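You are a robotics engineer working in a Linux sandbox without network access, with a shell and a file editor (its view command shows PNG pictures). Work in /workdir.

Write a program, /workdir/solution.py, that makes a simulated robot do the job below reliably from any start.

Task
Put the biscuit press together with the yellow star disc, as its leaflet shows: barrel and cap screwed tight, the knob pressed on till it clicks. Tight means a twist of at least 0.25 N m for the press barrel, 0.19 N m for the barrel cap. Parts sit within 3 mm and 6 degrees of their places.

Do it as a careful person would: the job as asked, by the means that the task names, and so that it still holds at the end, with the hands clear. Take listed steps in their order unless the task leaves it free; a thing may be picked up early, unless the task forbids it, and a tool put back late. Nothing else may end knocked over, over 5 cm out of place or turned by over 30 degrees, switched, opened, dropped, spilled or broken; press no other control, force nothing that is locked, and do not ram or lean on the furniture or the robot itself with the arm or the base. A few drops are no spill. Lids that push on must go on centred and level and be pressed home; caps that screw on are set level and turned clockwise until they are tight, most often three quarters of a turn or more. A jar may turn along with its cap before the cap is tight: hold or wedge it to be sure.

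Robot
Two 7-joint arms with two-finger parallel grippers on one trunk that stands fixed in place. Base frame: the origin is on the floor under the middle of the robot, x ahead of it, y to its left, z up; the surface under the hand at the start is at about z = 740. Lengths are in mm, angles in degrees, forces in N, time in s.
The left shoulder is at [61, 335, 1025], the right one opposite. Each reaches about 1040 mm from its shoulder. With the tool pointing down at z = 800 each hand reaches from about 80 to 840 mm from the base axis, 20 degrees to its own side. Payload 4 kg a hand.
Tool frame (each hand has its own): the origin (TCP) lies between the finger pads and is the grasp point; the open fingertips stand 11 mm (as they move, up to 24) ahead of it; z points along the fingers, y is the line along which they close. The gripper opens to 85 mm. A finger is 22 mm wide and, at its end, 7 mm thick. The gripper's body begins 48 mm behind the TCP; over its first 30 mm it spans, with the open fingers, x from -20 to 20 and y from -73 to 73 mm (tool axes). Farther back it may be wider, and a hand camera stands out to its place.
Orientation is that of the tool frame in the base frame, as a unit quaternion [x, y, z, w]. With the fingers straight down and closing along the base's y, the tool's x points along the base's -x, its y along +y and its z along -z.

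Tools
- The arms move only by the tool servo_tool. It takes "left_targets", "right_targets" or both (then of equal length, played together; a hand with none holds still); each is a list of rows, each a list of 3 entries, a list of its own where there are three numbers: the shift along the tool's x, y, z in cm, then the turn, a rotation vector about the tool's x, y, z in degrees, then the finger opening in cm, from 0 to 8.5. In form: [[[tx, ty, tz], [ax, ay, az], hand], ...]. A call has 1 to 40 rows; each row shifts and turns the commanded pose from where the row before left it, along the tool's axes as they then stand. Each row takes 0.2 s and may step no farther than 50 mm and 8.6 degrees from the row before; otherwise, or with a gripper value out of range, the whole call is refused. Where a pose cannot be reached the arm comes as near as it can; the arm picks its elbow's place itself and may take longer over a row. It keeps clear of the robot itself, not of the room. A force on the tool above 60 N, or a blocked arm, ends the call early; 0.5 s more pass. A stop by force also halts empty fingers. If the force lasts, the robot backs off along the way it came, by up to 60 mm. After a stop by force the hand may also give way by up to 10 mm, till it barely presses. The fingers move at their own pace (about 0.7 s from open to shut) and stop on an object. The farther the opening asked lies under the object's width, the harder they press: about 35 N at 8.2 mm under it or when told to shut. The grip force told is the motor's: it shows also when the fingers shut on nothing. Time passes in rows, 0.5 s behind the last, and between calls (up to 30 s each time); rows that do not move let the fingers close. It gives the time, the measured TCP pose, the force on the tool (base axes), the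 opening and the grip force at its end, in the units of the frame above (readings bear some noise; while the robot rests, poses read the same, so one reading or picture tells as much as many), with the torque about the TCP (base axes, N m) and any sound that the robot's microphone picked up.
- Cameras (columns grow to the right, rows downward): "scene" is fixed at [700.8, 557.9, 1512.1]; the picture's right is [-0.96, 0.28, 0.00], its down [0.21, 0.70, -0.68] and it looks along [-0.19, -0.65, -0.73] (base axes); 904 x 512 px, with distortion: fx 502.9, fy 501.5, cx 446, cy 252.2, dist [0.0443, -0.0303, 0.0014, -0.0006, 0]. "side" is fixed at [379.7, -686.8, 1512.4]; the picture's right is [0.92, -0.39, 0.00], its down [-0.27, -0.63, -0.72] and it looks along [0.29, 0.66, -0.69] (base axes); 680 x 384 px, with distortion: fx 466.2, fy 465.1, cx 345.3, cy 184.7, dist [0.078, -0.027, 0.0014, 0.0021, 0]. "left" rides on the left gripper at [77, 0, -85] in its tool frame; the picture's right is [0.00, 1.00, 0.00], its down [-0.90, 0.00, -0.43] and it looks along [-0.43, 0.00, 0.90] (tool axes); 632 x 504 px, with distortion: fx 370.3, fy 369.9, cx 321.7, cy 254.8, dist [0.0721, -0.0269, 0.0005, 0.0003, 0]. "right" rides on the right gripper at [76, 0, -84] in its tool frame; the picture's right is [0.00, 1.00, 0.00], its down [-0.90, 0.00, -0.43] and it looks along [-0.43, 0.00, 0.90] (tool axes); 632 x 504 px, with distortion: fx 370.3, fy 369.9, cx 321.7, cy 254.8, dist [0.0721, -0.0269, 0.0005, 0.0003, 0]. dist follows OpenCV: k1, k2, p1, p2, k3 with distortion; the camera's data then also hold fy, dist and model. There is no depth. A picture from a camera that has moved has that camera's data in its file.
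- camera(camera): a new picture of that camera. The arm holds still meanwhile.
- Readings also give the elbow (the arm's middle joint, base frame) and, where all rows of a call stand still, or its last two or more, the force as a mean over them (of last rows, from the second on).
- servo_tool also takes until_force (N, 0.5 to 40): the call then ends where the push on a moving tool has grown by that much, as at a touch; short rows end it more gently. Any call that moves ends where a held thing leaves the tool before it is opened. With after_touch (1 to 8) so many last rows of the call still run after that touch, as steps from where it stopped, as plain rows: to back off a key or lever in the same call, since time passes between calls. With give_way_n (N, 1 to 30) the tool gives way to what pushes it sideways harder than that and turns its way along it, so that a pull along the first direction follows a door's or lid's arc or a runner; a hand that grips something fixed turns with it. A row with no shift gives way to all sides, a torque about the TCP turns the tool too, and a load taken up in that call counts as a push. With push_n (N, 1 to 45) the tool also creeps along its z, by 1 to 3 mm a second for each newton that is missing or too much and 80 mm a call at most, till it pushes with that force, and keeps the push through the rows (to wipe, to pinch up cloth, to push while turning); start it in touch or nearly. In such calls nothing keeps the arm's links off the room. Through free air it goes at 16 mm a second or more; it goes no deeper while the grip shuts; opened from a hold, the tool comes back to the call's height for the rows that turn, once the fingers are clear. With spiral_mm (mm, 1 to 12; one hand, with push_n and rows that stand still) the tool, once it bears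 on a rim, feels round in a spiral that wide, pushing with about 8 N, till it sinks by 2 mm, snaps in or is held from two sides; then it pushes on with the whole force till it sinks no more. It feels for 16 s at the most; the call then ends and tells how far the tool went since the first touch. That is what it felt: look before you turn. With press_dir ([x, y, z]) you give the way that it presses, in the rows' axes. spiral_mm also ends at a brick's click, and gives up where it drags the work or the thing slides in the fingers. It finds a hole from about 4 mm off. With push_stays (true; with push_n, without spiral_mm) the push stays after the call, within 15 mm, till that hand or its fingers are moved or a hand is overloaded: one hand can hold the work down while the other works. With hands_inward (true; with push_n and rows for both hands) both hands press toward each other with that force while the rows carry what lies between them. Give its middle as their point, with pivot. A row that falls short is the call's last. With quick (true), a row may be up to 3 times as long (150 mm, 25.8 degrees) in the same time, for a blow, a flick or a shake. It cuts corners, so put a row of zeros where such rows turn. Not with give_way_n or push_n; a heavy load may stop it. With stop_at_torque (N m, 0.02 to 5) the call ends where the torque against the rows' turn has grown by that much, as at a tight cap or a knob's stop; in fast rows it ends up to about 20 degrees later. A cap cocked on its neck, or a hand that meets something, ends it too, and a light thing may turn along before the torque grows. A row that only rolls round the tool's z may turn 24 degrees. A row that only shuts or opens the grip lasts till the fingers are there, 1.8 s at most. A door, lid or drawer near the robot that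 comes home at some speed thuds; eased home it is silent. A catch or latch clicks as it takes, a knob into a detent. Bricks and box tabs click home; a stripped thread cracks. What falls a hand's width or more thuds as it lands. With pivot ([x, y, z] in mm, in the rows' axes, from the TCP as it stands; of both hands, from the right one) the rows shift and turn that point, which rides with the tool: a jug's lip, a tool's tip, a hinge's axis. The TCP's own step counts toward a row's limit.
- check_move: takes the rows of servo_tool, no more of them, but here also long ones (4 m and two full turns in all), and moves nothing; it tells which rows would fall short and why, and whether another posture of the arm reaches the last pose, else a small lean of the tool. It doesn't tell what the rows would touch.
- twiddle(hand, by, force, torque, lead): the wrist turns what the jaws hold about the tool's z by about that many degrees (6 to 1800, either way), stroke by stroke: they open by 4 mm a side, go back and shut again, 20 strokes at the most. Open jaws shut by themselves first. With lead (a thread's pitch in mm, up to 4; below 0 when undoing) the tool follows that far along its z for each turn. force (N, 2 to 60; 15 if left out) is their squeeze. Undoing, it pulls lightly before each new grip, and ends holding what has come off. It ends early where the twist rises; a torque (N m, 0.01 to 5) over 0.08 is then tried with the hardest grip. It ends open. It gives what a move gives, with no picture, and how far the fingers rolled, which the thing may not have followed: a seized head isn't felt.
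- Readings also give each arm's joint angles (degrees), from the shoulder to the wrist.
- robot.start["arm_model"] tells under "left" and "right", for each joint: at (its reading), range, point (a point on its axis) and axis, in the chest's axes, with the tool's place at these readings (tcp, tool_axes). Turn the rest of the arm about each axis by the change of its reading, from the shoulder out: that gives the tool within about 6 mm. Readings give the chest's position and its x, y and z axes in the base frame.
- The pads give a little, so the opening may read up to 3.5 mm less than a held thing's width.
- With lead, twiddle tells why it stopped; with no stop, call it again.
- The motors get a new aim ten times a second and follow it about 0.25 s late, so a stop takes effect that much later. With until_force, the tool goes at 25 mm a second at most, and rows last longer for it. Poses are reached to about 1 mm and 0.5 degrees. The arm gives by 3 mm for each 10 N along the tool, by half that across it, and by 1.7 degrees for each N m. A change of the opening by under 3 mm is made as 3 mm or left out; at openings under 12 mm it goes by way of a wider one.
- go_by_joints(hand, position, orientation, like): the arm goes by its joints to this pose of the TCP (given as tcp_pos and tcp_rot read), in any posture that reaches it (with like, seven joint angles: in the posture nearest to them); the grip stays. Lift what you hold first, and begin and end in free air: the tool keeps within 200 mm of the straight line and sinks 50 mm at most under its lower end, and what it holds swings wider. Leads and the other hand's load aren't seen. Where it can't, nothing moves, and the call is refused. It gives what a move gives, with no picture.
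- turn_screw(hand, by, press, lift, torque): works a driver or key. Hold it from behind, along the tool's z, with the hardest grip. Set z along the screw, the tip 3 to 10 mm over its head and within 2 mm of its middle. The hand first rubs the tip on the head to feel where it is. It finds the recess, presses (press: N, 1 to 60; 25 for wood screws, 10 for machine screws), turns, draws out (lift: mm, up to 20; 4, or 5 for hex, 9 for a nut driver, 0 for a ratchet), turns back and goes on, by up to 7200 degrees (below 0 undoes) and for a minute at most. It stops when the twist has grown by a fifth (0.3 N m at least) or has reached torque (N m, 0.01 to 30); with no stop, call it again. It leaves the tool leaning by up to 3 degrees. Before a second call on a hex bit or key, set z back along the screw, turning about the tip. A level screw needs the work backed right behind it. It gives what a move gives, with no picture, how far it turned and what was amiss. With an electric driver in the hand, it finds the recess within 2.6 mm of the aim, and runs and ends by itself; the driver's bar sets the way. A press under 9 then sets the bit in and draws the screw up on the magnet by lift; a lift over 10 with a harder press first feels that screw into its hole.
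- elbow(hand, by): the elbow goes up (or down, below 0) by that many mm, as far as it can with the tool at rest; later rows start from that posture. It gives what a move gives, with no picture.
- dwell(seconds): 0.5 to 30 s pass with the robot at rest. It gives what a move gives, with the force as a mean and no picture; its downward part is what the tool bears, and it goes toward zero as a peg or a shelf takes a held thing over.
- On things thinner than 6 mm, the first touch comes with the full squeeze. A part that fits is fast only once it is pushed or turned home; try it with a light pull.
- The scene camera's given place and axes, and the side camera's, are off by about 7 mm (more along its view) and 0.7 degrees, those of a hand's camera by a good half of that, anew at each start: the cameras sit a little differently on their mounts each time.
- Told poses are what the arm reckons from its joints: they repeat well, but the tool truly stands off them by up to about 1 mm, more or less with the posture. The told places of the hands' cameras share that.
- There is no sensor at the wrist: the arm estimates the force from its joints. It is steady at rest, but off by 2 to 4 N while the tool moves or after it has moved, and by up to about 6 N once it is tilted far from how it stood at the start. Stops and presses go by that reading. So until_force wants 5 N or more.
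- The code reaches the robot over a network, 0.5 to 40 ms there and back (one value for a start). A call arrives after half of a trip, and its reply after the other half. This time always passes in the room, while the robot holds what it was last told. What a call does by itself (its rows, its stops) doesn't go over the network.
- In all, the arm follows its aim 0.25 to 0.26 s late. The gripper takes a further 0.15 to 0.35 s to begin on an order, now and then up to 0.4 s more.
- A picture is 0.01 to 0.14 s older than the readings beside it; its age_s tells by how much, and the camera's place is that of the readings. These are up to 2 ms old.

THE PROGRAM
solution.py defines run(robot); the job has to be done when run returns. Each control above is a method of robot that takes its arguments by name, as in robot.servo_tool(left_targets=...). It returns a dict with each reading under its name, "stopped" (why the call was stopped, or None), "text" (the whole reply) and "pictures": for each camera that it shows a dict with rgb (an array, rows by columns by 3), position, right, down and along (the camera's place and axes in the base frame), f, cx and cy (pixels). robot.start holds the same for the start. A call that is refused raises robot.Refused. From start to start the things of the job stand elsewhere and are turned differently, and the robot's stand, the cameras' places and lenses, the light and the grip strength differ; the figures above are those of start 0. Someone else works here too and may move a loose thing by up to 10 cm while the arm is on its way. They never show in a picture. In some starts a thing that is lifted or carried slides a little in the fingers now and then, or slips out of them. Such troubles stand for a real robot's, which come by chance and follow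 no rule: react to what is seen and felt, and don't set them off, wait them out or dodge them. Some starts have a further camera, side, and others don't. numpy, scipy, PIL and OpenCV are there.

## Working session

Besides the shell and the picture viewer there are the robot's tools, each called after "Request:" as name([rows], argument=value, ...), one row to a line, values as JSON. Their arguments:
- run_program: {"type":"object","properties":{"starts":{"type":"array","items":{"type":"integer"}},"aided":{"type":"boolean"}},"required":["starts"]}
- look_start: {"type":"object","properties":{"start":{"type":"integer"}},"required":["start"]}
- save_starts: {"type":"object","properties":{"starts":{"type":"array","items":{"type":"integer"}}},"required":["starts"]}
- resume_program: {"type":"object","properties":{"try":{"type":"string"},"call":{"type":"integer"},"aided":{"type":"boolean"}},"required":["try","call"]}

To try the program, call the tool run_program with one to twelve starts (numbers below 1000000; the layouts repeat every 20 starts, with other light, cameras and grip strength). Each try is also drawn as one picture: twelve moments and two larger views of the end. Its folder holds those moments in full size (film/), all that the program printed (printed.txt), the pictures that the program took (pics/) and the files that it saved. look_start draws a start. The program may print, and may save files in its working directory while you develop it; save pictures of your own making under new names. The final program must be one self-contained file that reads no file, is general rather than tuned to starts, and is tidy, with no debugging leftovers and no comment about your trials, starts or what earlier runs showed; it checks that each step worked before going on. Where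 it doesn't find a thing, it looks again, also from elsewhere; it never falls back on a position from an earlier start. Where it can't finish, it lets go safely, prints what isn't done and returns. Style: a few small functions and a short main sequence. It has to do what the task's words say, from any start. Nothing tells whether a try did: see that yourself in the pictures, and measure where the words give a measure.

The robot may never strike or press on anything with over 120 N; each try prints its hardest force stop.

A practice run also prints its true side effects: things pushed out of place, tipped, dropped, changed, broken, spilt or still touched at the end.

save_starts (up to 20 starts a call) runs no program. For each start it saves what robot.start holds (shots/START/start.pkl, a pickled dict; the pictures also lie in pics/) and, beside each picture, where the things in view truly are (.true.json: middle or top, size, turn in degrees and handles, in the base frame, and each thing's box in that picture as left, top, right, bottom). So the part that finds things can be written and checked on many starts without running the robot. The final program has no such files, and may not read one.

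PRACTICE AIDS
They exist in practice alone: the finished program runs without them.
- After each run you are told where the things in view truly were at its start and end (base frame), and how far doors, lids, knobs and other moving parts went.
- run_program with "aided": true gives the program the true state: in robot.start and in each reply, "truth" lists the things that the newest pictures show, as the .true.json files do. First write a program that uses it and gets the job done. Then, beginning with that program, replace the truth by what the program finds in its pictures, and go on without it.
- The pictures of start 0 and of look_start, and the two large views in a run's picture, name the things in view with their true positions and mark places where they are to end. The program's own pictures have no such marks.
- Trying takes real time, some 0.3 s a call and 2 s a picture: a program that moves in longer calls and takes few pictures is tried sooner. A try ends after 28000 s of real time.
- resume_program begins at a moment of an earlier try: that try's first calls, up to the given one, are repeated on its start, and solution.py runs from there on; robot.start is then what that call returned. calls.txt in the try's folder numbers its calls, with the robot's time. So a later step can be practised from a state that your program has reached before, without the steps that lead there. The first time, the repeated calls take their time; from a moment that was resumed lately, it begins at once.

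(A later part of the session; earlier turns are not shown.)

```bash
cd /workdir; cat src/10_geometry.py src/20_vision.py
```

```text
"""Puts the biscuit press together: foot, yellow disc, barrel, plunger, cap, knob.

Lengths are in mm and angles in degrees. Poses are given in the base frame, lowered so
that the table is at z = 0. A part's pose is the middle of its underside, z along its axis.
"""
import contextlib
import copy
import functools
import itertools
import operator
import re
from collections import namedtuple

import cv2
import numpy as np
from scipy.ndimage import maximum_filter1d
from scipy.spatial.transform import Rotation

X, Y, UP = np.eye(3)
DOWN = np.diag([-1.0, 1.0, -1.0])


class Trouble(Exception):
    """A move or a step did not come out as meant."""


# ---------------------------------------------------------------- geometry

def unit(v):
    return v / (np.linalg.norm(v) + 1e-12)


def flat(v):
    return np.asarray(v) * [1, 1, 0]


def spin(rotvec):
    return cv2.Rodrigues(np.radians(np.asarray(rotvec, float)))[0]


def rotvec_of(R):
    return Rotation.from_matrix(R).as_rotvec(degrees=True)


def angle(a, b):
    return np.degrees(np.arctan2(np.linalg.norm(np.cross(a, b)), a @ b))


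def swing(a, b):
    """The rotation vector of the shortest turn from direction a to direction b."""
    return unit(np.cross(a, b)) * angle(a, b)


def bearing(v):
    return np.degrees(np.arctan2(v[1], v[0]))


def tipped(yaw, tilt):
    """The orientation whose z is tipped from upright toward the bearing yaw; its y stays level."""
    return spin(UP * yaw) @ spin(Y * tilt)


class Pose:
    def __init__(self, p, R=np.eye(3)):
        self.p, self.R, self.axis = np.array(p, float), R, R[:, 2]

    def __matmul__(self, other):
        if isinstance(other, Pose):
            return Pose(self @ other.p, self.R @ other.R)
        return self.p + np.asarray(other) @ self.R.T

    def inv(self):
        return Pose(-self.R.T @ self.p, self.R.T)

    def shifted(self, v):
        return Pose(self.p + v, self.R)

    def turned(self, rotvec, about):
        turn = spin(rotvec)
        return Pose(about + turn @ (self.p - about), turn @ self.R)


def apart(a, b):
    """How far two poses lie apart; a degree counts as 1.5 mm."""
    return max(np.linalg.norm(a.p - b.p), 1.5 * np.linalg.norm(rotvec_of(a.R.T @ b.R)))


# ---------------------------------------------------------------- the parts

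# hue: None for white or clear; pieces: convex bodies of revolution, as (height, radius) rings;
# grip: height at which it is held; over: how far the fingertips pass that point;
# seat: height of its underside in the finished press; rests: (tilt, height) of the ways it can lie;
# hollow: whether one looks into it, which tells foot from cap; veil: clear pieces that may hide its outline.
TEAL, YELLOW, ORANGE = (160, 200), (47, 66), (12, 26)
Part = namedtuple('Part', 'name hue pieces width grip over seat rests hollow veil', defaults=(None, ()))
FOOT = Part('foot', TEAL, (((0, 28.75), (24.4, 28.75)),), 57.6, 12, 8, 0, ((0, 0), (90, 28.75)), True)
DISC = Part('yellow disc', YELLOW, (((0, 23.55), (4.4, 23.55)),), 46.3, 3.2, 2, 12, ((0, 19), (0, 0)))
BARREL = Part('barrel', None, (((0, 22.4), (1.2, 23.4), (113.8, 23.4), (115, 22.4)),),
              46.5, 102, 10, 17, ((90, 23.4), (0, 0)))
PLUNGER = Part('plunger', None, (((0, 19.7), (9.7, 19.7)), ((10, 5), (136, 5)), ((136, 3.8), (147, 3.8))),
               10, 131, 8, 17, ((0, 0), (96.5, 20.5)))
CAP = Part('cap', TEAL, (((0, 28.4), (12.6, 28.4), (14, 27)), ((14, 10), (20, 10))),
           56.8, 7, 5, 122, ((0, 0), (180, 20), (90, 28.4)), False)
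KNOB = Part('knob', ORANGE, (((0, 12), (14, 12)), ((11, 12), (16, 17.8), (23, 18), (27.2, 14.8), (28.5, 7))),
            35.6, 21, 10, 154, ((0, 0), (180, 28.5), (71, 11.3), (90, 18)))
PARTS = (FOOT, DISC, BARREL, PLUNGER, CAP, KNOB)


def height_of(part):
    return part.pieces[-1][-1][0]


def radius_of(part):
    return max(r for piece in part.pieces for _, r in piece)


def middle_of(part, pose):
    return pose @ (UP * height_of(part) / 2)


def end_for_end(part, pose):
    return pose @ Pose(UP * height_of(part), spin(X * 180))


def rings(piece, count=64):
    a = np.arange(count) * 2 * np.pi / count
    return np.concatenate([np.c_[r * np.cos(a), r * np.sin(a), np.full(count, z)] for z, r in piece])


@functools.cache
def body_of(part):
    """Points all over the part, about a centimetre apart."""
    levels = []
    for heights, radii in (np.transpose(piece) for piece in part.pieces):
        for z in np.linspace(heights[0], heights[-1], int(np.ptp(heights) / 12) + 2):
            levels.append((z, np.interp(z, heights, radii)))
    return rings(levels + [(height_of(part), radius_of(part) / 8)], 16)


def fingertip(opening):
    """How far the fingertips stand ahead of the TCP."""
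    return np.interp(opening, [10, 36, 47, 58, 85], [24.2, 22.9, 21.5, 19.4, 11])


def hand_boxes(opening):
    """The hand as boxes (low corner, high corner) in the tool frame; the four finger boxes come first."""
    y, z = opening / 2, fingertip(opening)
    finger = [((-11, y, z - 14), (11, y + 8, z)), ((-14, y, z - 48), (14, y + 17, z - 14))]
    mirrored = [((a[0], -b[1], a[2]), (b[0], -a[1], b[2])) for a, b in finger]
    knuckle = max(y + 31, 58)
    return np.array(finger + mirrored + [
        ((-20, y, -95), (20, knuckle, z - 42)), ((-20, -knuckle, -95), (20, -y, z - 42)),
        ((-20, -50, -100), (20, 50, -48)), ((-54, -20, -120), (0, 20, -82)),
        ((-44, -44, -350), (44, 44, -100)), ((35, -48, -170), (80, 48, -135)),
        ((70, -15, -115), (102, 15, -83))], float)


def corners(boxes):
    pick = np.array(list(itertools.product((False, True), repeat=3)))
    return np.where(pick, boxes[..., 1:, :], boxes[..., :1, :]).reshape(-1, 3)


def gap(boxes, tool, points):
    """The least distance between boxes that ride on the tool and points in the room; below 0 if one lies inside."""
    local = (points[np.hypot(*(points - tool.p).T[:2]) < 320] - tool.p) @ tool.R
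    out = np.maximum(boxes[:, :1] - local, local - boxes[:, 1:])
    return (np.sqrt((out.clip(0) ** 2).sum(2)) + np.minimum(out.max(2), 0)).min(initial=100)


def lowest(boxes, tool):
    return (tool @ corners(boxes))[:, 2].min()


def overreach(boxes, tool):
    """How far the hand stands into the back of the table, where the leaflets lean."""
    x, _, z = (tool @ corners(boxes)).T
    return np.max((x - 0.3 * z - 745)[z < 290], initial=0)


def hand_turn(yaw, lean=0):
    """The tool's orientation: fingers down, leaned about the closing line, then turned about the vertical."""
    return tipped(yaw, lean) @ DOWN


# ---------------------------------------------------------------- seeing

def sample(image, uv):
    uv = np.atleast_3d(uv.astype(np.float32).T).T
    if not uv.size:
        return np.zeros(uv.shape[:2] + image.shape[2:], image.dtype)
    return cv2.remap(image, uv[..., 0], uv[..., 1], cv2.INTER_LINEAR, borderMode=cv2.BORDER_REPLICATE)


def camera_pose(picture, table):
    axes = np.array([picture['right'], picture['down'], picture['along']]).T
    return Pose(np.array(picture['position']) - UP * table, Rotation.from_matrix(axes).as_matrix())


def tint(rgb, glare, hue):
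    """How strongly each pixel shows the hue. In bright light strong colours drift, teal pales and yellow washes out."""
    hues, low, high = cv2.cvtColor(rgb, cv2.COLOR_RGB2HSV)[..., 0], rgb.min(2), rgb.max(2)
    strength = (high - low) / (high + 25)
    off = hues - hues.clip(hue[0], hue[1] + 50 * (strength - 0.45).clip(0, 0.15))
    if hue == TEAL:
        strength *= (low / 50 - 1).clip(1, 3)
    level = np.minimum(strength, 0.5) * np.exp(-0.5 * (off / 6) ** 2)
    if hue == ORANGE:  # it bleeds into the dark around it
        level *= (1.5 * (high - low) / (cv2.dilate(high - low, np.ones((7, 7))) + 1)).clip(0, 1)
    return level + 0.25 * cv2.GaussianBlur(glare, (0, 0), 0.7) * (hue == YELLOW)


class View:
    """One picture of a hand camera, with the camera's and the tool's pose."""

    def __init__(self, picture, arm):
        rgb = picture['rgb'].astype(np.float32)
        pixels = rgb[:300:4, ::4].reshape(-1, 3) + 1
        cast = np.median(pixels / pixels.mean(1, keepdims=True), axis=0).astype(np.float32)
        self.rgb, self.glare = np.minimum(rgb / cast, 255 / cast.max()), (rgb[..., :2].min(2) / 25 - 9).clip(0, 1)
        self.told = camera_pose(picture, arm.table)
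        self.camera, self.tool = self.told @ arm.camera_error, self.told @ arm.mount.inv()
        self.K = np.array([[picture['f'], 0, picture['cx']],
                           [0, picture.get('fy', picture['f']), picture['cy']], [0, 0, 1]])
        self.dist = np.array(picture.get('dist', np.zeros(5)), float)
        self.doubt, self.maps = arm.camera_doubt, {}
        self.clear = np.zeros(rgb.shape[:2], np.uint8)
        self.clear[4:-22, 4:-4] = 1
        for box in hand_boxes(arm.opening)[:6]:
            self.hide(self.tool @ corners(np.maximum(box, [-99, -99, -40])))

    def project(self, points):
        q = (points - self.camera.p) @ self.camera.R
        x, y = np.moveaxis(q[..., :2] / np.maximum(q[..., 2:], 1), -1, 0).clip(-1.3, 1.3)
        k1, k2, p1, p2, k3 = self.dist
        r = x * x + y * y
        grow = 1 + r * (k1 + r * (k2 + r * k3))
        xy = np.stack([x * grow + 2 * p1 * x * y + p2 * (r + 2 * x * x),
                       y * grow + 2 * p2 * x * y + p1 * (r + 2 * y * y)], -1)
        return xy * self.K.diagonal()[:2] + self.K[:2, 2]

    def on_level(self, uv, z):
        """Where the ray through a pixel meets the height z."""
        ray = self.camera.R @ np.append(cv2.undistortPoints(uv.reshape(1, 1, 2), self.K, self.dist), 1)
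        return self.camera.p + ray * (z - self.camera.p[2]) / ray[2]

    def hide(self, points):
        """Marks the picture as blocked by the convex body with these corners."""
        hull = cv2.convexHull(self.project(points).round().astype(np.int32))
        cv2.fillConvexPoly(self.clear, hull, 0)

    def behind(self, things):
        """This view, blocked by the given (part, pose) pairs."""
        view = copy.copy(self)
        view.clear = self.clear.copy()
        for part, pose in things:
            for piece in part.pieces:
                view.hide(pose @ rings([(z, r + 1.5) for z, r in piece], 24))
        return view

    def shows(self, uv):
        return sample(self.clear, uv).reshape(uv.shape[:-1]) > 0

    def likeness(self, hue):
        """How much each pixel looks like a part of this hue, or like a pale one."""
        if hue not in self.maps:
            rgb = cv2.GaussianBlur(self.rgb, (0, 0), 0.7)
            self.maps[hue] = np.log(rgb.min(2) + 20) if hue is None else tint(rgb, self.glare, hue)
        return self.maps[hue]

    def from_above(self, image, z):
        """An image of this view, laid onto the grid of table spots at height z."""
        uv = self.project(SPOTS + UP * z)
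        return sample(image, uv), self.shows(uv)


CELL = 4
SPOTS = np.stack(np.meshgrid(np.arange(240, 880, CELL), np.arange(-560, 480, CELL), [0], indexing='ij'), -1)[:, :, 0]
Sight = namedtuple('Sight', 'pose score share')
score_of = operator.attrgetter('score')


def outline(view, part, pose, spacing=2.5):
    """Points of the part's silhouette (part frame) and their outward normals in the picture."""
    hulls = []
    for piece in part.pieces + part.veil:
        points = rings(piece)
        uv = view.project(pose @ points).astype(np.float32)
        order = cv2.convexHull(uv, returnPoints=False)[:, 0]
        step = np.roll(uv[order], -1, 0) - uv[order]
        length = np.linalg.norm(step, axis=1) + 1e-6
        hulls.append((points[order], uv[order], step, length, step[:, ::-1] * [1, -1] / length[:, None]))
    found = []
    for points, uv, step, length, normal in hulls[:len(part.pieces)]:
        ends = np.cumsum(length)
        along = np.arange(0, ends[-1], spacing)
        i = np.searchsorted(ends, along)
        part_way = (1 - (ends[i] - along) / length[i])[:, None]
        at = uv[i] + step[i] * part_way
        free = np.ones(len(at), bool)
        for k, (_, other, _, _, out) in enumerate(hulls):
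            if other is not uv:
                shines_through = (k >= len(part.pieces)) & (np.arange(len(at)) % 4 == 0)
                free &= shines_through | ((at @ out.T - (other * out).sum(1)).max(1) > 2)
        on_part = points[i] + (np.roll(points, -1, 0) - points)[i] * part_way
        found.append(np.c_[on_part, normal[i]][free])
    found = np.concatenate(found)
    return found[:, :3], found[:, 3:]


def edges(view, part, pose, reach):
    """Outline points and normals, the edge found by each, and whether it is seen and whether it is sharp."""
    points, normal = outline(view, part, pose)
    uv = view.project(pose @ points)
    steps = np.arange(-reach - 2.5, reach + 2.6, 0.5)
    lines = uv[:, None] + normal[:, None] * steps[:, None]
    level = sample(view.likeness(part.hue), lines)
    fall = level[:, 2:-8] - level[:, 8:-2]
    crest = (fall >= maximum_filter1d(fall, 5)) & (fall > np.maximum(0.05, 0.25 * fall.max(1, keepdims=True)))
    crest[:, [0, -1]] = False
    best = np.argmax(crest * np.arange(fall.shape[1]), axis=1)
    each = np.arange(len(best))
    across = sample(view.rgb, lines)[each[:, None], best[:, None] + np.arange(11)]
    across = across - across[:, -2:].mean(1, keepdims=True)
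    inner = across[:, :2].mean(1)
    inside = np.einsum('ijk,ik->ij', across, inner) / ((inner ** 2).sum(1, keepdims=True) + 1e-3)
    offset = steps[best + 5] + ((inside.clip(-0.2, 1.2).sum(1) - 5.5) / 2).clip(-1, 1)
    seen = view.shows(uv - normal * 2)
    return points, normal, uv + normal * offset[:, None], seen, seen & crest.any(1)


def misfit(view, pose, points, normal, edge):
    return ((view.project(pose @ points) - edge) * normal).sum(1)


def solve(residuals, x, scale, rounds=3):
    """Robust least squares. x counts in standard deviations and is drawn to zero."""
    for _ in range(rounds):
        r = residuals(x)
        J = np.stack([(residuals(x + step) - r) / 0.01 for step in 0.01 * np.eye(len(x))], 1)
        weighted = J.T / (1 + (r / scale) ** 2)
        x = x - np.linalg.solve(weighted @ J + np.eye(len(x)), weighted @ r + x)
    return x


def fit(view, part, guess, slack, axes=np.eye(3), reach=5):
    """Fits the part's silhouette. slack: how far it may shift and turn along and about the given axes."""
    slack, x = np.array(slack, float), np.zeros(6)
    pivot = guess @ (UP * part.grip)

    def placed(x):
        return guess.turned(axes @ (x * slack)[3:], pivot).shifted(axes @ (x * slack)[:3])

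    for reach in [r for r in (18, 9, 5, 3, 2) if r <= reach]:
        points, normal, edge, seen, sharp = edges(view, part, placed(x), reach)
        if sharp.sum() < 8:
            return Sight(guess, 0, seen.sum() / max(len(seen), 1))
        found = points[sharp], normal[sharp], edge[sharp]
        x = solve(lambda x: misfit(view, placed(x), *found), x, reach / 3)
    good = np.abs(misfit(view, placed(x), *found)) < 1
    plausible = np.exp(-0.3 * max(np.abs(x).max() - 2.5, 0) ** 2)
    return Sight(placed(x), plausible * good.sum() / seen.sum(), seen.mean())


def slide(view, part, guess, radius):
    """Shifts the guess over the table, within radius, to where its outline best meets edges."""
    if ('slope', part.hue) not in view.maps:
        smooth = cv2.GaussianBlur(view.likeness(part.hue), (0, 0), 1.3)
        view.maps['slope', part.hue] = cv2.merge(np.gradient(smooth)[::-1])
    middle = middle_of(part, guess)
    scale = view.K[0, 0] / np.linalg.norm(middle - view.camera.p)
    points, normal = outline(view, part, guess, 5 * scale)
    steps = np.linspace(-radius * scale, radius * scale, 2 * int(min(radius * scale / 2, 20)) + 3)
    shifts = np.stack(np.meshgrid(steps, steps), -1).reshape(-1, 2)
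    uv = view.project(guess @ points) + shifts[:, None]
    slope = sample(view.maps['slope', part.hue], uv) * view.shows(uv)[..., None]
    outward = -np.einsum('ijk,jk->ij', slope, normal)
    along = np.abs(np.einsum('ijk,jk->ij', slope, normal[:, ::-1] * [1, -1]))
    strength = np.tanh((outward - along).clip(0) / 0.03).sum(1) / max(len(points), 1)
    best = np.argmax(strength)
    return strength[best], guess.shifted(view.on_level(view.project(middle) + shifts[best], middle[2]) - middle)


def has_star(view, pose):
    """Whether a circle round the disc's middle crosses six points of a hole."""
    circle = sample(view.rgb, view.project(pose @ rings([(height_of(DISC), 8)], 48)))[0]
    waves = np.linalg.norm(np.fft.rfft(circle, axis=0), axis=1)
    return waves[6] > 0.6 * np.linalg.norm(waves[1:])


def has_colour(view, part, pose):
    """Whether the inside of the outline suits the part: its hue or none, a star in a pale disc, open only in the foot."""
    points, normal = outline(view, part, pose)
    within = view.project(pose @ points) - 2.5 * normal
    within = within[view.shows(within)]
    if len(within) < 10:
        return False
    rgb, like = sample(view.rgb, within)[0], np.median(sample(view.likeness(part.hue), within))
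    strength = np.percentile(np.ptp(rgb, axis=1) / (rgb.max(1) + 25), 60)
    if part.hue is None:
        return strength < 0.2
    if part is DISC:
        return min(like, strength) > 0.3 or like > 0.08 and has_star(view, pose)
    if like < 0.22 or part.hollow is None or part.hollow and pose.axis[2] < 0.7:
        return like > 0.22
    inner, rim = (view.project(pose @ rings([ring])) for ring in ((30 if part.veil else 13, 15), (part.pieces[0][1][0], 26.5)))
    teal = view.likeness(TEAL) * (view.rgb.max(2) + 25)
    inner, rim, wall = (sample(teal, uv)[0][view.shows(uv)] for uv in (inner, rim, within))
    if min(len(inner), len(rim)) <= 20:
        return bool(part.veil)
    full = max(np.percentile(rim, 60), np.median(wall) * bool(part.veil))
    return (np.mean(inner < 0.5 * full) > 0.2) == part.hollow


def shows_underside(view, pose):
    """Whether the standing foot has its broad face up, which is flat where the other end falls away to the thread."""
    inner, outer = (sample(view.rgb, view.project(pose @ rings([(height_of(FOOT), r)])))[0].sum(1) + 30 for r in (21.5, 26.3))
    return np.median(np.abs(np.log(inner / outer))) < 0.2


def in_view(view, part, pose):
    """The share of the part that the picture would show."""
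    return view.shows(view.project(pose @ body_of(part))).mean()


def refit(view, part, guess, radius=12):
    """The part resting as in guess, but up to radius away from it."""
    if in_view(view, part, guess) < 0.3:
        return Sight(guess, 0, 0)
    lying = abs(guess.axis[2]) < 0.7
    slack, near = [10, 10, view.doubt + 0.8, 0, 0, 8 * lying], slide(view, part, guess, radius)[1]
    sight = fit(view, part, near, slack)
    for pose, reach in ((near, 9), (near, 18), (guess, 9)):
        if sight.score < 0.85:
            sight = max(sight, fit(view, part, pose, slack, reach=reach), key=score_of)
    way = middle_of(part, sight.pose) - view.camera.p if view.doubt else UP
    level = sight.pose.shifted(way * (guess.p[2] - sight.pose.p[2]) / way[2])
    return Sight(level, sight.score * has_colour(view, part, sight.pose), sight.share)


def leaning(view, part, guess):
    """The part near the guess, propped up at any slant. Where its distance is in doubt, it is taken to touch the table."""
    tilts = [0 * X] + [spin(UP * yaw) @ X * 22 for yaw in range(0, 360, 90)]
    sight = max((fit(view, part, guess.turned(tilt, middle_of(part, guess)), [10, 10, 10, 15, 15, 15], reach=9)
                 for tilt in tilts), key=score_of)
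    axis = sight.pose.axis
    R = spin(swing(guess.axis, axis)) @ guess.R if abs(axis[2]) > 0.7 else tipped(bearing(axis), angle(axis, UP))
    pose = Pose(sight.pose.p, R)
    bottom = (pose @ body_of(part))[:, 2].min()
    score = (sight.score - 0.05) * (-2.5 - view.doubt < bottom < 26 and has_colour(view, part, pose))
    way = middle_of(part, pose) - view.camera.p
    return Sight(pose.shifted(-way * bottom / way[2]) if view.doubt else pose, score, sight.share)


def at_rest(part, pose):
    """Whether the part lies in one of the ways that it can on a flat top."""
    return any(abs(angle(pose.axis, UP) - tilt) + abs(pose.p[2] - z) < 1 for tilt, z in part.rests)


def blobs(view, part, count):
    """Spots on the table that stand out in the part's colour, the strongest first."""
    level, shown = view.from_above(view.likeness(part.hue), 15)
    weight = shown.astype(np.float32)
    near, wide = (cv2.GaussianBlur(level * weight, (0, 0), s / CELL) / (cv2.GaussianBlur(weight, (0, 0), s / CELL) + 1e-3)
                  for s in (13, 34))
    rise = (near - wide) * weight
    peak = (rise >= cv2.dilate(rise, np.ones((13, 13)))) & (rise > 0.03)
    return SPOTS[peak][np.argsort(-rise[peak])][:count]


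def search(view, part, fallen):
    """All places where this picture seems to show the part at rest, the likeliest first."""
    guesses = []
    for spot, (tilt, z) in itertools.product(blobs(view, part, 6 if part.hue else 14), part.rests):
        lying = 45 < tilt < 135
        back = height_of(part) / 2 if part is not PLUNGER else 5
        tries = []
        for yaw in range(0, 180 if part is BARREL else 360, 12) if lying else [0]:
            R = tipped(yaw, tilt)
            tries.append(slide(view, part, Pose(spot + UP * z - flat(R[:, 2]) * back, R), 15 + 0.4 * back * lying))
        guesses.append(max(tries, key=lambda t: t[0]))
    guesses.sort(key=lambda t: -t[0])
    sights = [refit(view, part, pose, 8) for strength, pose in guesses[:2 + 2 * len(part.rests)] if strength > 0.2]
    sights = sorted((s for s in sights if s.share > 0.6), key=score_of, reverse=True)
    sights += [leaning(view, part, s.pose) for s in sights[:3] if fallen and sights[0].score < 0.9]
    return sorted(sights, key=score_of, reverse=True)


def camera_error_from(sightings):
    """The offset of a camera from its told place that makes all (view, pose) sightings of the foot agree."""
    found = []
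    for view, pose in sightings:
        sight = fit(view, FOOT, Pose(pose.p), [10, 10, 10, 0, 0, 0], reach=9)
        points, normal, edge, _, sharp = edges(view, FOOT, sight.pose, 2)
        found.append((copy.copy(view), points[sharp], normal[sharp], edge[sharp]))
    middle = np.median([flat(pose.p) for _, pose in sightings], axis=0)

    def unpack(x):
        return Pose(x[:3] * [4, 4, 7], spin(x[3:6] * 0.4)), Pose(middle + [10 * x[6], 10 * x[7], 0])

    def residuals(x):
        error, foot = unpack(x)
        for view, *_ in found:
            view.camera = view.told @ error
        return np.concatenate([misfit(view, foot, *rest) / 4 for view, *rest in found])

    x = solve(residuals, solve(residuals, np.zeros(8), 10), 0.2)
    return *unpack(x), 4 * np.percentile(np.abs(residuals(x)), 85)
```

```bash
cd /workdir; cat src/30_arm.py src/40_table.py
```

```text
# ---------------------------------------------------------------- one arm

class Arm:
    UPPER, FORE, WRIST, NEAREST, FARTHEST = 420, 314, 309.5, 335, 724
    AT_EASE = [-23, 17, 0, 97, 0, 66, 84]

    def __init__(self, robot, side):
        self.robot, self.side, self.reply = robot, side, robot.start
        self.sign = 1 if side == 'left' else -1
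        self.table, self.asked = 740.0, 85.0
        self.shoulder = np.array([61, 335 * self.sign, 1025 - self.table])
        self.mount = self.pose.inv() @ camera_pose(robot.start['pictures'][side], self.table)
        self.camera_error, self.camera_doubt = Pose([0, 0, 0]), 7
        self.part = self.hold = None
        self.hold_unsure = self.clicked = False
        self.parking = Pose([440, 500 * self.sign, 275], hand_turn(120 * self.sign))

    def read(self, name):
        return np.array(self.reply[f'{self.side}_{name}'], float)

    @property
    def pose(self):
        return Pose(self.read('tcp_pos') - UP * self.table, Rotation.from_quat(self.read('tcp_rot')).as_matrix())

    @property
    def opening(self):
        return float(self.read('gripper_width'))

    @property
    def joints(self):
        return self.read('joint angles')

    @property
    def tangled(self):
        """Whether shoulder or wrist has flipped over, or a joint is at its end."""
        return min(self.joints[1], self.joints[5]) < 0 or np.abs(self.joints).max() > 173

    @property
    def pinch(self):
        """The point of the held part's axis that lies between the pads, in the tool frame."""
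        return self.hold.p + self.hold.axis * ((UP * (fingertip(self.part.width) - 10) - self.hold.p) @ self.hold.axis)

    def grips(self, width):
        return width - 4 < self.opening < width + 3

    def boxes(self, opening=None):
        """The hand, with what it holds."""
        boxes = hand_boxes(self.asked if opening is None else opening)
        if not self.part:
            return boxes
        held = (self.hold @ body_of(self.part)).reshape(-1, 16, 3)
        return np.concatenate([hand_boxes(self.part.width), np.stack([held.min(1), held.max(1)], 1)])

    def look(self):
        return View(self.robot.camera(camera=self.side)['pictures'][self.side], self)

    def stretch(self, tool):
        return tool.p - self.WRIST * tool.axis - self.shoulder

    def elbow_for(self, tool):
        """The elbow at its highest, from the shoulder."""
        out = self.stretch(tool)
        length = np.linalg.norm(out)
        lift = np.arccos(np.clip((self.UPPER ** 2 + length ** 2 - self.FORE ** 2) / (2 * self.UPPER * length), -1, 1))
        return spin(unit(np.cross(out, UP)) * np.degrees(lift)) @ out * self.UPPER / length

    def wrist(self, tool):
        """Twist, bend and roll of the wrist with the elbow at its highest. The last joint reads 180 less the roll."""
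        out, across = self.stretch(tool), tool.R[:, 1]
        forearm = out - self.elbow_for(tool)
        hinge = np.cross(forearm, tool.axis)
        roll = self.sign * bearing([across @ hinge, np.cross(across, hinge) @ tool.axis])
        return angle(np.cross(UP, out), hinge), angle(forearm, tool.axis), (roll + 20) % 360 - 20

    def reaches(self, tool):
        out = self.stretch(tool)
        if not self.NEAREST < np.linalg.norm(out) < self.FARTHEST or self.elbow_for(tool) @ unit(flat(out)) < 50:
            return False
        twist, bend, roll = self.wrist(tool)
        return twist < 110 and 25 < bend < 112 and 0 < roll < 320

    def effort(self, tool):
        """A rough price for taking this pose: travel, lean and joints near their ends count."""
        stretch, (twist, bend, roll) = np.linalg.norm(self.stretch(tool)), self.wrist(tool)
        return (np.linalg.norm(tool.p - self.pose.p) / 100 + abs(roll + self.joints[6] - 180) / 80 + abs(roll - 150) / 40
                + angle(tool.axis, -UP) / 3 + max(stretch - 670, 400 - stretch, 0) / 10 + max(twist - 45, 0) / 4
                + max(55 - bend, bend - 95, 0) / 2 + max(30 - roll, roll - 295, 0) / 2)

    def drawn_in(self, tool):
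        """The pose, pulled level toward the shoulder as far as the arm's length demands."""
        out = self.stretch(tool)
        over = np.linalg.norm(flat(out)) - np.sqrt((self.FARTHEST + 3) ** 2 - out[2] ** 2)
        return tool.shifted(-unit(flat(out)) * max(over, 0))

    def between(self, start, goal, step, turn):
        """Poses from after start up to goal, turning the way round that the wrist can follow."""
        ends = []
        for tool in (start, goal):
            lean = swing(-UP, tool.axis)
            yaw = bearing(spin(-lean) @ -tool.R[:, 0])
            wound = bearing(tool.p - self.shoulder) + self.sign * self.wrist(tool)[2]
            ends.append(np.r_[tool.p, yaw + 360 * round((wound - yaw) / 360), lean])
        change = ends[1] - ends[0]
        count = int(max(np.linalg.norm(change[:3]) / step, np.linalg.norm(change[3:]) / turn)) + 1
        way = [ends[0] + change * i / count for i in range(1, count)]
        return [self.drawn_in(Pose(x[:3], spin(x[4:]) @ hand_turn(x[3]))) for x in way] + [goal]

    def rows(self, goals, step=38, turn=7.5, longest=(48, 8.4)):
        rows, last = [], self.pose
        for goal in goals:
            for pose in self.between(last, goal, step, turn):
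                change, last = last.inv() @ pose, pose
                shift, rotvec = change.p, rotvec_of(change.R)
                count = int(max(np.linalg.norm(shift) / longest[0], np.linalg.norm(rotvec) / longest[1])) + 1
                for i in range(count):
                    rows.append([list(spin(rotvec * i / count).T @ shift / count / 10), list(rotvec / count), self.asked / 10])
            rows.append([[0, 0, 0], [0, 0, 0], self.asked / 10])
        return rows

    def can(self, goals):
        rows = self.rows(goals, 140, 28, (999, 99))[:40]
        return 'every row is in reach' in self.robot.check_move(**{self.side + '_targets': rows})['text']

    def send(self, rows, **stops):
        """Plays the rows; tells whether they were stopped."""
        for i in range(0, len(rows), 40):
            self.reply = self.robot.servo_tool(**{self.side + '_targets': rows[i:i + 40]}, **stops)
            self.clicked |= bool(re.search('heard.*(snap|click)', self.reply['text']))
            if self.part and not self.grips(self.part.width):
                raise Trouble(f'the {self.part.name} slipped out of the fingers')
            if self.reply['stopped']:
                return True
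        return False

    def move(self, *goals, within=3, step=38, **stops):
        """Goes through the goals, and for the last one again if it is missed by that many mm."""
        for _ in range(2):
            if self.send(self.rows(goals, step), **stops):
                raise Trouble(f'the {self.side} arm was stopped: {self.reply["stopped"]}')
            goals = goals[-1:]
            if not within < apart(self.pose, goals[0]) < 25:
                break
        if apart(self.pose, goals[0]) > 8:
            raise Trouble(f'the {self.side} arm fell short')

    def trim(self, goal, within=0.55):
        """The joints move in small jerks: inches on till the tool, or the underside of what it holds, is in place."""
        point = self.hold.p if self.part else np.zeros(3)
        for _ in range(8):
            off = goal @ point - self.pose @ point
            if np.linalg.norm(off * [1, 1, 0.6]) < within:
                break
            self.send(self.rows([self.pose.shifted(off / 2)]))

    def unwind(self, joint):
        """Rolls the wrist to this reading of its last joint."""
        by = self.sign * (joint - self.joints[6])
        count = int(abs(by) / 20) + 1
        self.send([[[0, 0, 0], [0, 0, by / count], self.asked / 10]] * count)

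    def rise(self, by):
        self.send(self.rows([self.drawn_in(self.pose.shifted(UP * by))], step=20))

    def touch(self, depth, force=6):
        """Lowers the tool till it meets something; tells whether it did."""
        return self.send(self.rows([self.pose.shifted(-UP * depth)], step=max(1.5, depth / 38)), until_force=force)

    def lower(self, expected, depth):
        """Lowers the tool till it bears, twice if it stops over the expected height; tells whether it got there."""
        end = self.pose.p[2] - depth
        self.touch(depth)
        if self.pose.p[2] > expected:
            self.touch(self.pose.p[2] - end)
        return self.pose.p[2] <= expected

    def torque(self):
        """The twist about the vertical that the tool bears at rest."""
        self.reply = self.robot.dwell(seconds=0.5)
        return self.read('ft_torque')[2]

    def fingers(self, opening):
        self.asked = float(np.clip(opening, 0, 85))
        self.send([[[0, 0, 0], [0, 0, 0], self.asked / 10]])
        self.send([[[0, 0, 0], [0, 0, 0], self.asked / 10]])

    def let_go(self, opening):
        self.part = self.hold = None
        self.fingers(opening)

    def raise_elbow(self):
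        """The elbow drifts down as the arm moves about; this brings it back up."""
        if abs(self.joints[2]) > 25:
            self.reply = self.robot.elbow(hand=self.side, by=300)

    def untangle(self):
        """Goes high and then to the parking place, in the posture that leaves the joints most room."""
        self.rise(max(290 - self.pose.p[2], 0))
        place, turn = self.parking.p + UP * self.table, Rotation.from_matrix(self.parking.R).as_quat()
        with contextlib.suppress(self.robot.Refused):
            self.reply = self.robot.go_by_joints(hand=self.side, position=list(place), orientation=list(turn), like=self.AT_EASE)


# ---------------------------------------------------------------- the table: what is where, and the ways over it

LOOKOUTS = ((630, -240), (630, 130), (480, -60), (740, -60), (540, -400), (480, 240), (740, -330), (740, 260), (340, 0))
SURE = 0.68


def price(arm, tool, boxes, points):
    """The arm's effort for this pose, and more for coming near the points or the leaflets."""
    if not arm.reaches(tool) or lowest(boxes[:11], tool) < 0.5:
        return np.inf
    room = gap(boxes, tool, points)
    nearness = 200 / (room + 1) if room > 0 else 200 - 20 * room if room > -9 else np.inf
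    return arm.effort(tool) + nearness + overreach(boxes, tool) / 3


class Table:
    def __init__(self, robot):
        self.arms = [Arm(robot, 'left'), Arm(robot, 'right')]
        self.troubles = Trouble, robot.Refused, cv2.error, np.linalg.LinAlgError
        self.first_views = [View(robot.start['pictures'][arm.side], arm) for arm in self.arms]
        self.places, self.clutter = {}, np.zeros((0, 3))
        self.hints, self.doubted = [], set()       # where lost parts were last; parts that a glance has missed
        self.fallen = set()                        # parts that have been dropped and may lean on something
        self.needed = PARTS                        # the parts whose places must be known to go on
        self.chosen, self.unlucky = [], []         # the tool pose last chosen; those after which trouble came
        self.site, self.fitted = None, []          # where the press is built; the parts on the foot
        self.together = False                      # both hands are at the press
        self.ends_known = self.threaded = False    # it is known which end of the barrel goes down; it has taken the thread

    def other(self, arm):
        return self.arms[arm is self.arms[0]]

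    def missing(self, among=PARTS):
        elsewhere = [*self.places, *self.fitted, *(arm.part for arm in self.arms)]
        return [part for part in among if part not in elsewhere]

    def lose(self, part, near):
        self.places.pop(part, None)
        self.hints.append(flat(near))
        self.ends_known &= part is not BARREL

    def take_for_fallen(self, part, near):
        self.fitted = [other for other in self.fitted if other is not part]
        self.fallen.add(part)
        self.lose(part, near)

    def seat(self, part):
        return self.places[FOOT].shifted(UP * part.seat)

    def things(self, but=()):
        """(part, pose) of all parts on the table, the fitted ones included."""
        things = list(self.places.items()) + [(part, self.seat(part)) for part in self.fitted if FOOT in self.places]
        return [thing for thing in things if thing[0] not in but]

    def model(self, part, anywhere=False):
        """What to look for. The barrel veils the foot that it stands in; a wide search takes a fitted cap along."""
        changes = {} if anywhere or part.hollow is None else {'hollow': None}
        if part is FOOT and (BARREL in self.fitted or BARREL in self.places and self.places[BARREL].p[2] > 100):
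            changes['veil'] = (((27, 22), (132, 23.4)),)
        if part is FOOT and (self.fitted or part not in self.fallen):
            changes['rests'] = FOOT.rests[:1]
        if part is FOOT and CAP in self.fitted and anywhere:
            changes.update(hollow=None, pieces=FOOT.pieces + (tuple((z + CAP.seat + 2.5, r) for z, r in CAP.pieces[0]),))
        return part._replace(**changes) if changes else part

    def search(self, view, part):
        return search(view, self.model(part, anywhere=True), part in self.fallen)

    def obstacles(self, but=()):
        return np.concatenate([self.clutter] + [pose @ body_of(part) for part, pose in self.things(but)])

    def unblocked(self, view, arm, part, pose):
        """The view without what stands between the camera and this part."""
        def distance(thing):
            return np.linalg.norm(middle_of(*thing) - view.camera.p)

        others = self.things([part] + [inner for inner in self.fitted[:3] if part is FOOT])
        held = [(arm.part, view.tool @ arm.hold)] if arm.part else []
        return view.behind(held + [thing for thing in others if distance(thing) < distance((part, pose))])

    def look(self, arm):
        """Takes a picture, brings the places of the parts in it up to date and drops those that are gone."""
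        view = arm.look()
        for part, pose in list(self.places.items()):
            model, part_view = self.model(part), self.unblocked(view, arm, part, pose)
            if in_view(part_view, model, pose) < 0.7 or np.linalg.norm(pose.p - view.camera.p) > 450:
                continue
            sight = refit(part_view, model, pose, 15 + view.doubt)
            if sight.score < (0.85 if part in self.fallen else SURE):
                sights = [s for s in self.search(view, part) if np.linalg.norm(s.pose.p - pose.p) < 190]
                sight = sights[0] if sights and sights[0].score > 0.82 else sight
            if sight.score > 0.6:
                self.places[part] = sight.pose
            elif sight.score < 0.3 and part not in self.doubted:
                self.doubted.add(part)
                self.lose(part, pose.p)
        return view

    def see(self, arm, view, part, least=0.6):
        """The exact pose of a part that should be in this view."""
        for lost in self.missing(self.needed):
            raise Trouble(f'the {lost.name} is no longer where it was')
        pose = self.places[part]
        sight = refit(self.unblocked(view, arm, part, pose), self.model(part), pose, 8 + 2 * view.doubt)
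        if sight.score < least or sight.share < 0.3:
            self.lose(part, pose.p)
            raise Trouble(f'the {part.name} is not seen where it was')
        self.places[part] = sight.pose
        return sight.pose

    def find(self, arm, part, least=0.6):
        return self.see(arm, self.look(arm), part, least)

    def route(self, arm, goal, opening=None):
        """Up, over and down to the goal, no higher than the things on the way demand or the other hand allows."""
        other, boxes = self.other(arm), arm.boxes(opening)
        hand = other.pose @ np.reshape([np.linspace(*corners(box).reshape(2, 4, 3), 6) for box in other.boxes()], (-1, 3))
        points = np.concatenate([self.obstacles(), hand])
        floor = max([190 if part in (FOOT, PLUNGER, BARREL) else 60 for part in self.missing()], default=0)
        ends = raised = [arm.pose, goal]
        allowed = max(overreach(boxes, end) for end in ends) + 5
        for z in range(50, 400, 25):
            higher = [arm.drawn_in(end.shifted(UP * max(z - end.p[2], 0))) for end in ends]
            if any(gap(boxes, tool, hand) < min(gap(boxes, end, hand), 20) for tool, end in zip(higher, ends)):
                break
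            raised = higher
            if all(gap(boxes, tool, points) > 22 and lowest(boxes, tool) > floor + 25
                   and overreach(boxes, tool) < allowed for tool in raised[:1] + arm.between(*raised, 25, 12)):
                break
        return [tool for tool, end in zip(raised, ends) if tool.p[2] > end.p[2] + 1] + [goal]

    def park(self, arm):
        if apart(arm.pose, arm.parking) > 30:
            arm.move(*self.route(arm, arm.parking), within=8)
            arm.raise_elbow()

    def make_way(self, arm):
        if not self.together:
            self.park(self.other(arm))

    def untangle(self, arm):
        for each in (self.other(arm), arm):
            with contextlib.suppress(*self.troubles):
                self.park(each)
        arm.untangle()

    def go(self, arm, goal, opening=None):
        self.make_way(arm)
        way = self.route(arm, goal, max(arm.asked, opening or 0))
        if opening is not None:
            arm.asked = opening
        arm.move(*way, within=6)
        arm.raise_elbow()

    def choose(self, options, what):
        """The cheapest of the (price, arm, poses, ...) options whose poses the arm can really go through."""
        def total(option):
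            return option[0] + sum(max(25 - apart(option[2][-1], tool) / 3, 0) for tool in self.unlucky)

        for arm in self.arms:
            if arm.tangled and not arm.part:
                self.untangle(arm)
        for _, arm, poses, *rest in sorted((option for option in options if option[0] < np.inf), key=total)[:16]:
            self.make_way(arm)
            if arm.can(self.route(arm, poses[0]) + list(poses[1:])):
                self.chosen = poses[-1:]
                return arm, poses, *rest
        raise Trouble(f'there is no way to {what}')

    def look_over(self, spot, earlier):
        """Looks at a spot from high up, from another side than the earlier views."""
        options = []
        for arm, yaw, lean in itertools.product(self.arms, range(0, 360, 20), (0, 15, -15, 30, -30)):
            R = hand_turn(yaw, lean)
            camera = np.r_[spot[:2], 0] - R @ unit(np.array([-0.28, 0, 1])) * 400
            tool = Pose(camera - R @ arm.mount.p, R)
            if arm.reaches(tool) and tool.p[2] > 240 and not overreach(arm.boxes(), tool):
                same = sum(max(150 - np.linalg.norm(camera - view.camera.p), 0) for view in earlier)
                options.append((arm.effort(tool) + same / 5 + 40 * bool(arm.part), arm, [tool]))
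        arm, (tool,) = self.choose(options, 'look over the table')
        self.go(arm, tool, None if arm.part else 85)
        view = self.look(arm)
        return view.behind([(arm.part, view.tool @ arm.hold)] if arm.part else [])

    def survey(self, urgent):
        """Looks for the missing parts till each shows at the same place in two pictures. Only the urgent ones must."""
        views, self.first_views, guesses = self.first_views, [], {part: [] for part in PARTS}
        spots = itertools.cycle(LOOKOUTS)
        for turn in range(12):
            unsure = [self.weigh(part, guesses[part], views) for part in self.missing()]
            if not self.missing():
                self.hints.clear()
                return self.note_clutter(views)
            unsure = [spot for spot in unsure if spot is not None and turn >= 2 and turn % 3]
            spot = self.hints.pop() if self.hints else unsure[0] if unsure else next(spots)
            views.append(self.look_over(np.clip(spot[:2], (330, -450), (760, 350)), views))
        self.fallen.update(self.missing())
        self.needed = [part for part in PARTS if part in urgent or part not in self.missing()]
        self.note_clutter(views)
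        for lost in self.missing(self.needed):
            if self.site and FOOT in self.places and self.places[FOOT].axis[2] > 0.9:
                self.fitted.append(lost)  # it may have fallen into the press, which is felt next
            raise Trouble(f'the {lost.name} is nowhere to be seen')

    def weigh(self, part, guesses, views):
        """Tests all guesses for a part in all views. Places the part, or gives the spot worth another look."""
        model = self.model(part, anywhere=True)
        for view in views:
            if ('searched', part) not in view.maps:
                view.maps['searched', part] = True
                guesses += [(s.pose, {}) for s in self.search(view, part) if s.score > 0.55 and not any(
                    np.linalg.norm(flat(middle_of(part, s.pose) - middle_of(*thing))) < 25 for thing in self.things())]
        for (pose, sights), view in itertools.product(guesses, views):
            if view not in sights:
                sights[view] = refit(view, model, pose, 12 + 2 * view.doubt)
        support = [sum(s.share * (s.score - 0.45 - np.linalg.norm(s.pose.p - pose.p) / 120 - 0.1 * (pose.axis[2] < -0.7))
                       for s in sights.values() if s.share > 0.6) for pose, sights in guesses]
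        if max(support, default=0) <= 0:
            return None
        pose, sights = guesses[np.argmax(support)]
        good = [s for s in sights.values() if s.share > 0.6 and s.score > SURE]
        if len(good) > 1:
            self.places[part] = max(good, key=lambda s: s.score * s.share).pose
            return None
        return middle_of(part, pose)

    def note_clutter(self, views):
        """Keeps the spots where something coloured lies that is no part of the press."""
        if len(self.clutter) or not views:
            return
        votes = np.zeros(SPOTS.shape[:2])
        for view in views:
            chroma, shown = view.from_above(np.ptp(view.rgb, axis=2) / (view.rgb.max(2) + 25), 15)
            votes += np.where(chroma > 0.17, 1, -0.9) * shown
        spots = SPOTS[::2, ::2][cv2.morphologyEx(np.uint8(votes > 0), cv2.MORPH_OPEN, np.ones((3, 3)))[::2, ::2] > 0]
        for part, pose in self.things():
            body = pose @ body_of(part)
            spots = spots[np.linalg.norm(spots[:, None] - flat(body), axis=2).min(1) > (4 if part is DISC else 22)]
        self.clutter = spots + UP * 22 * (spots[:, :1] < 760)
```

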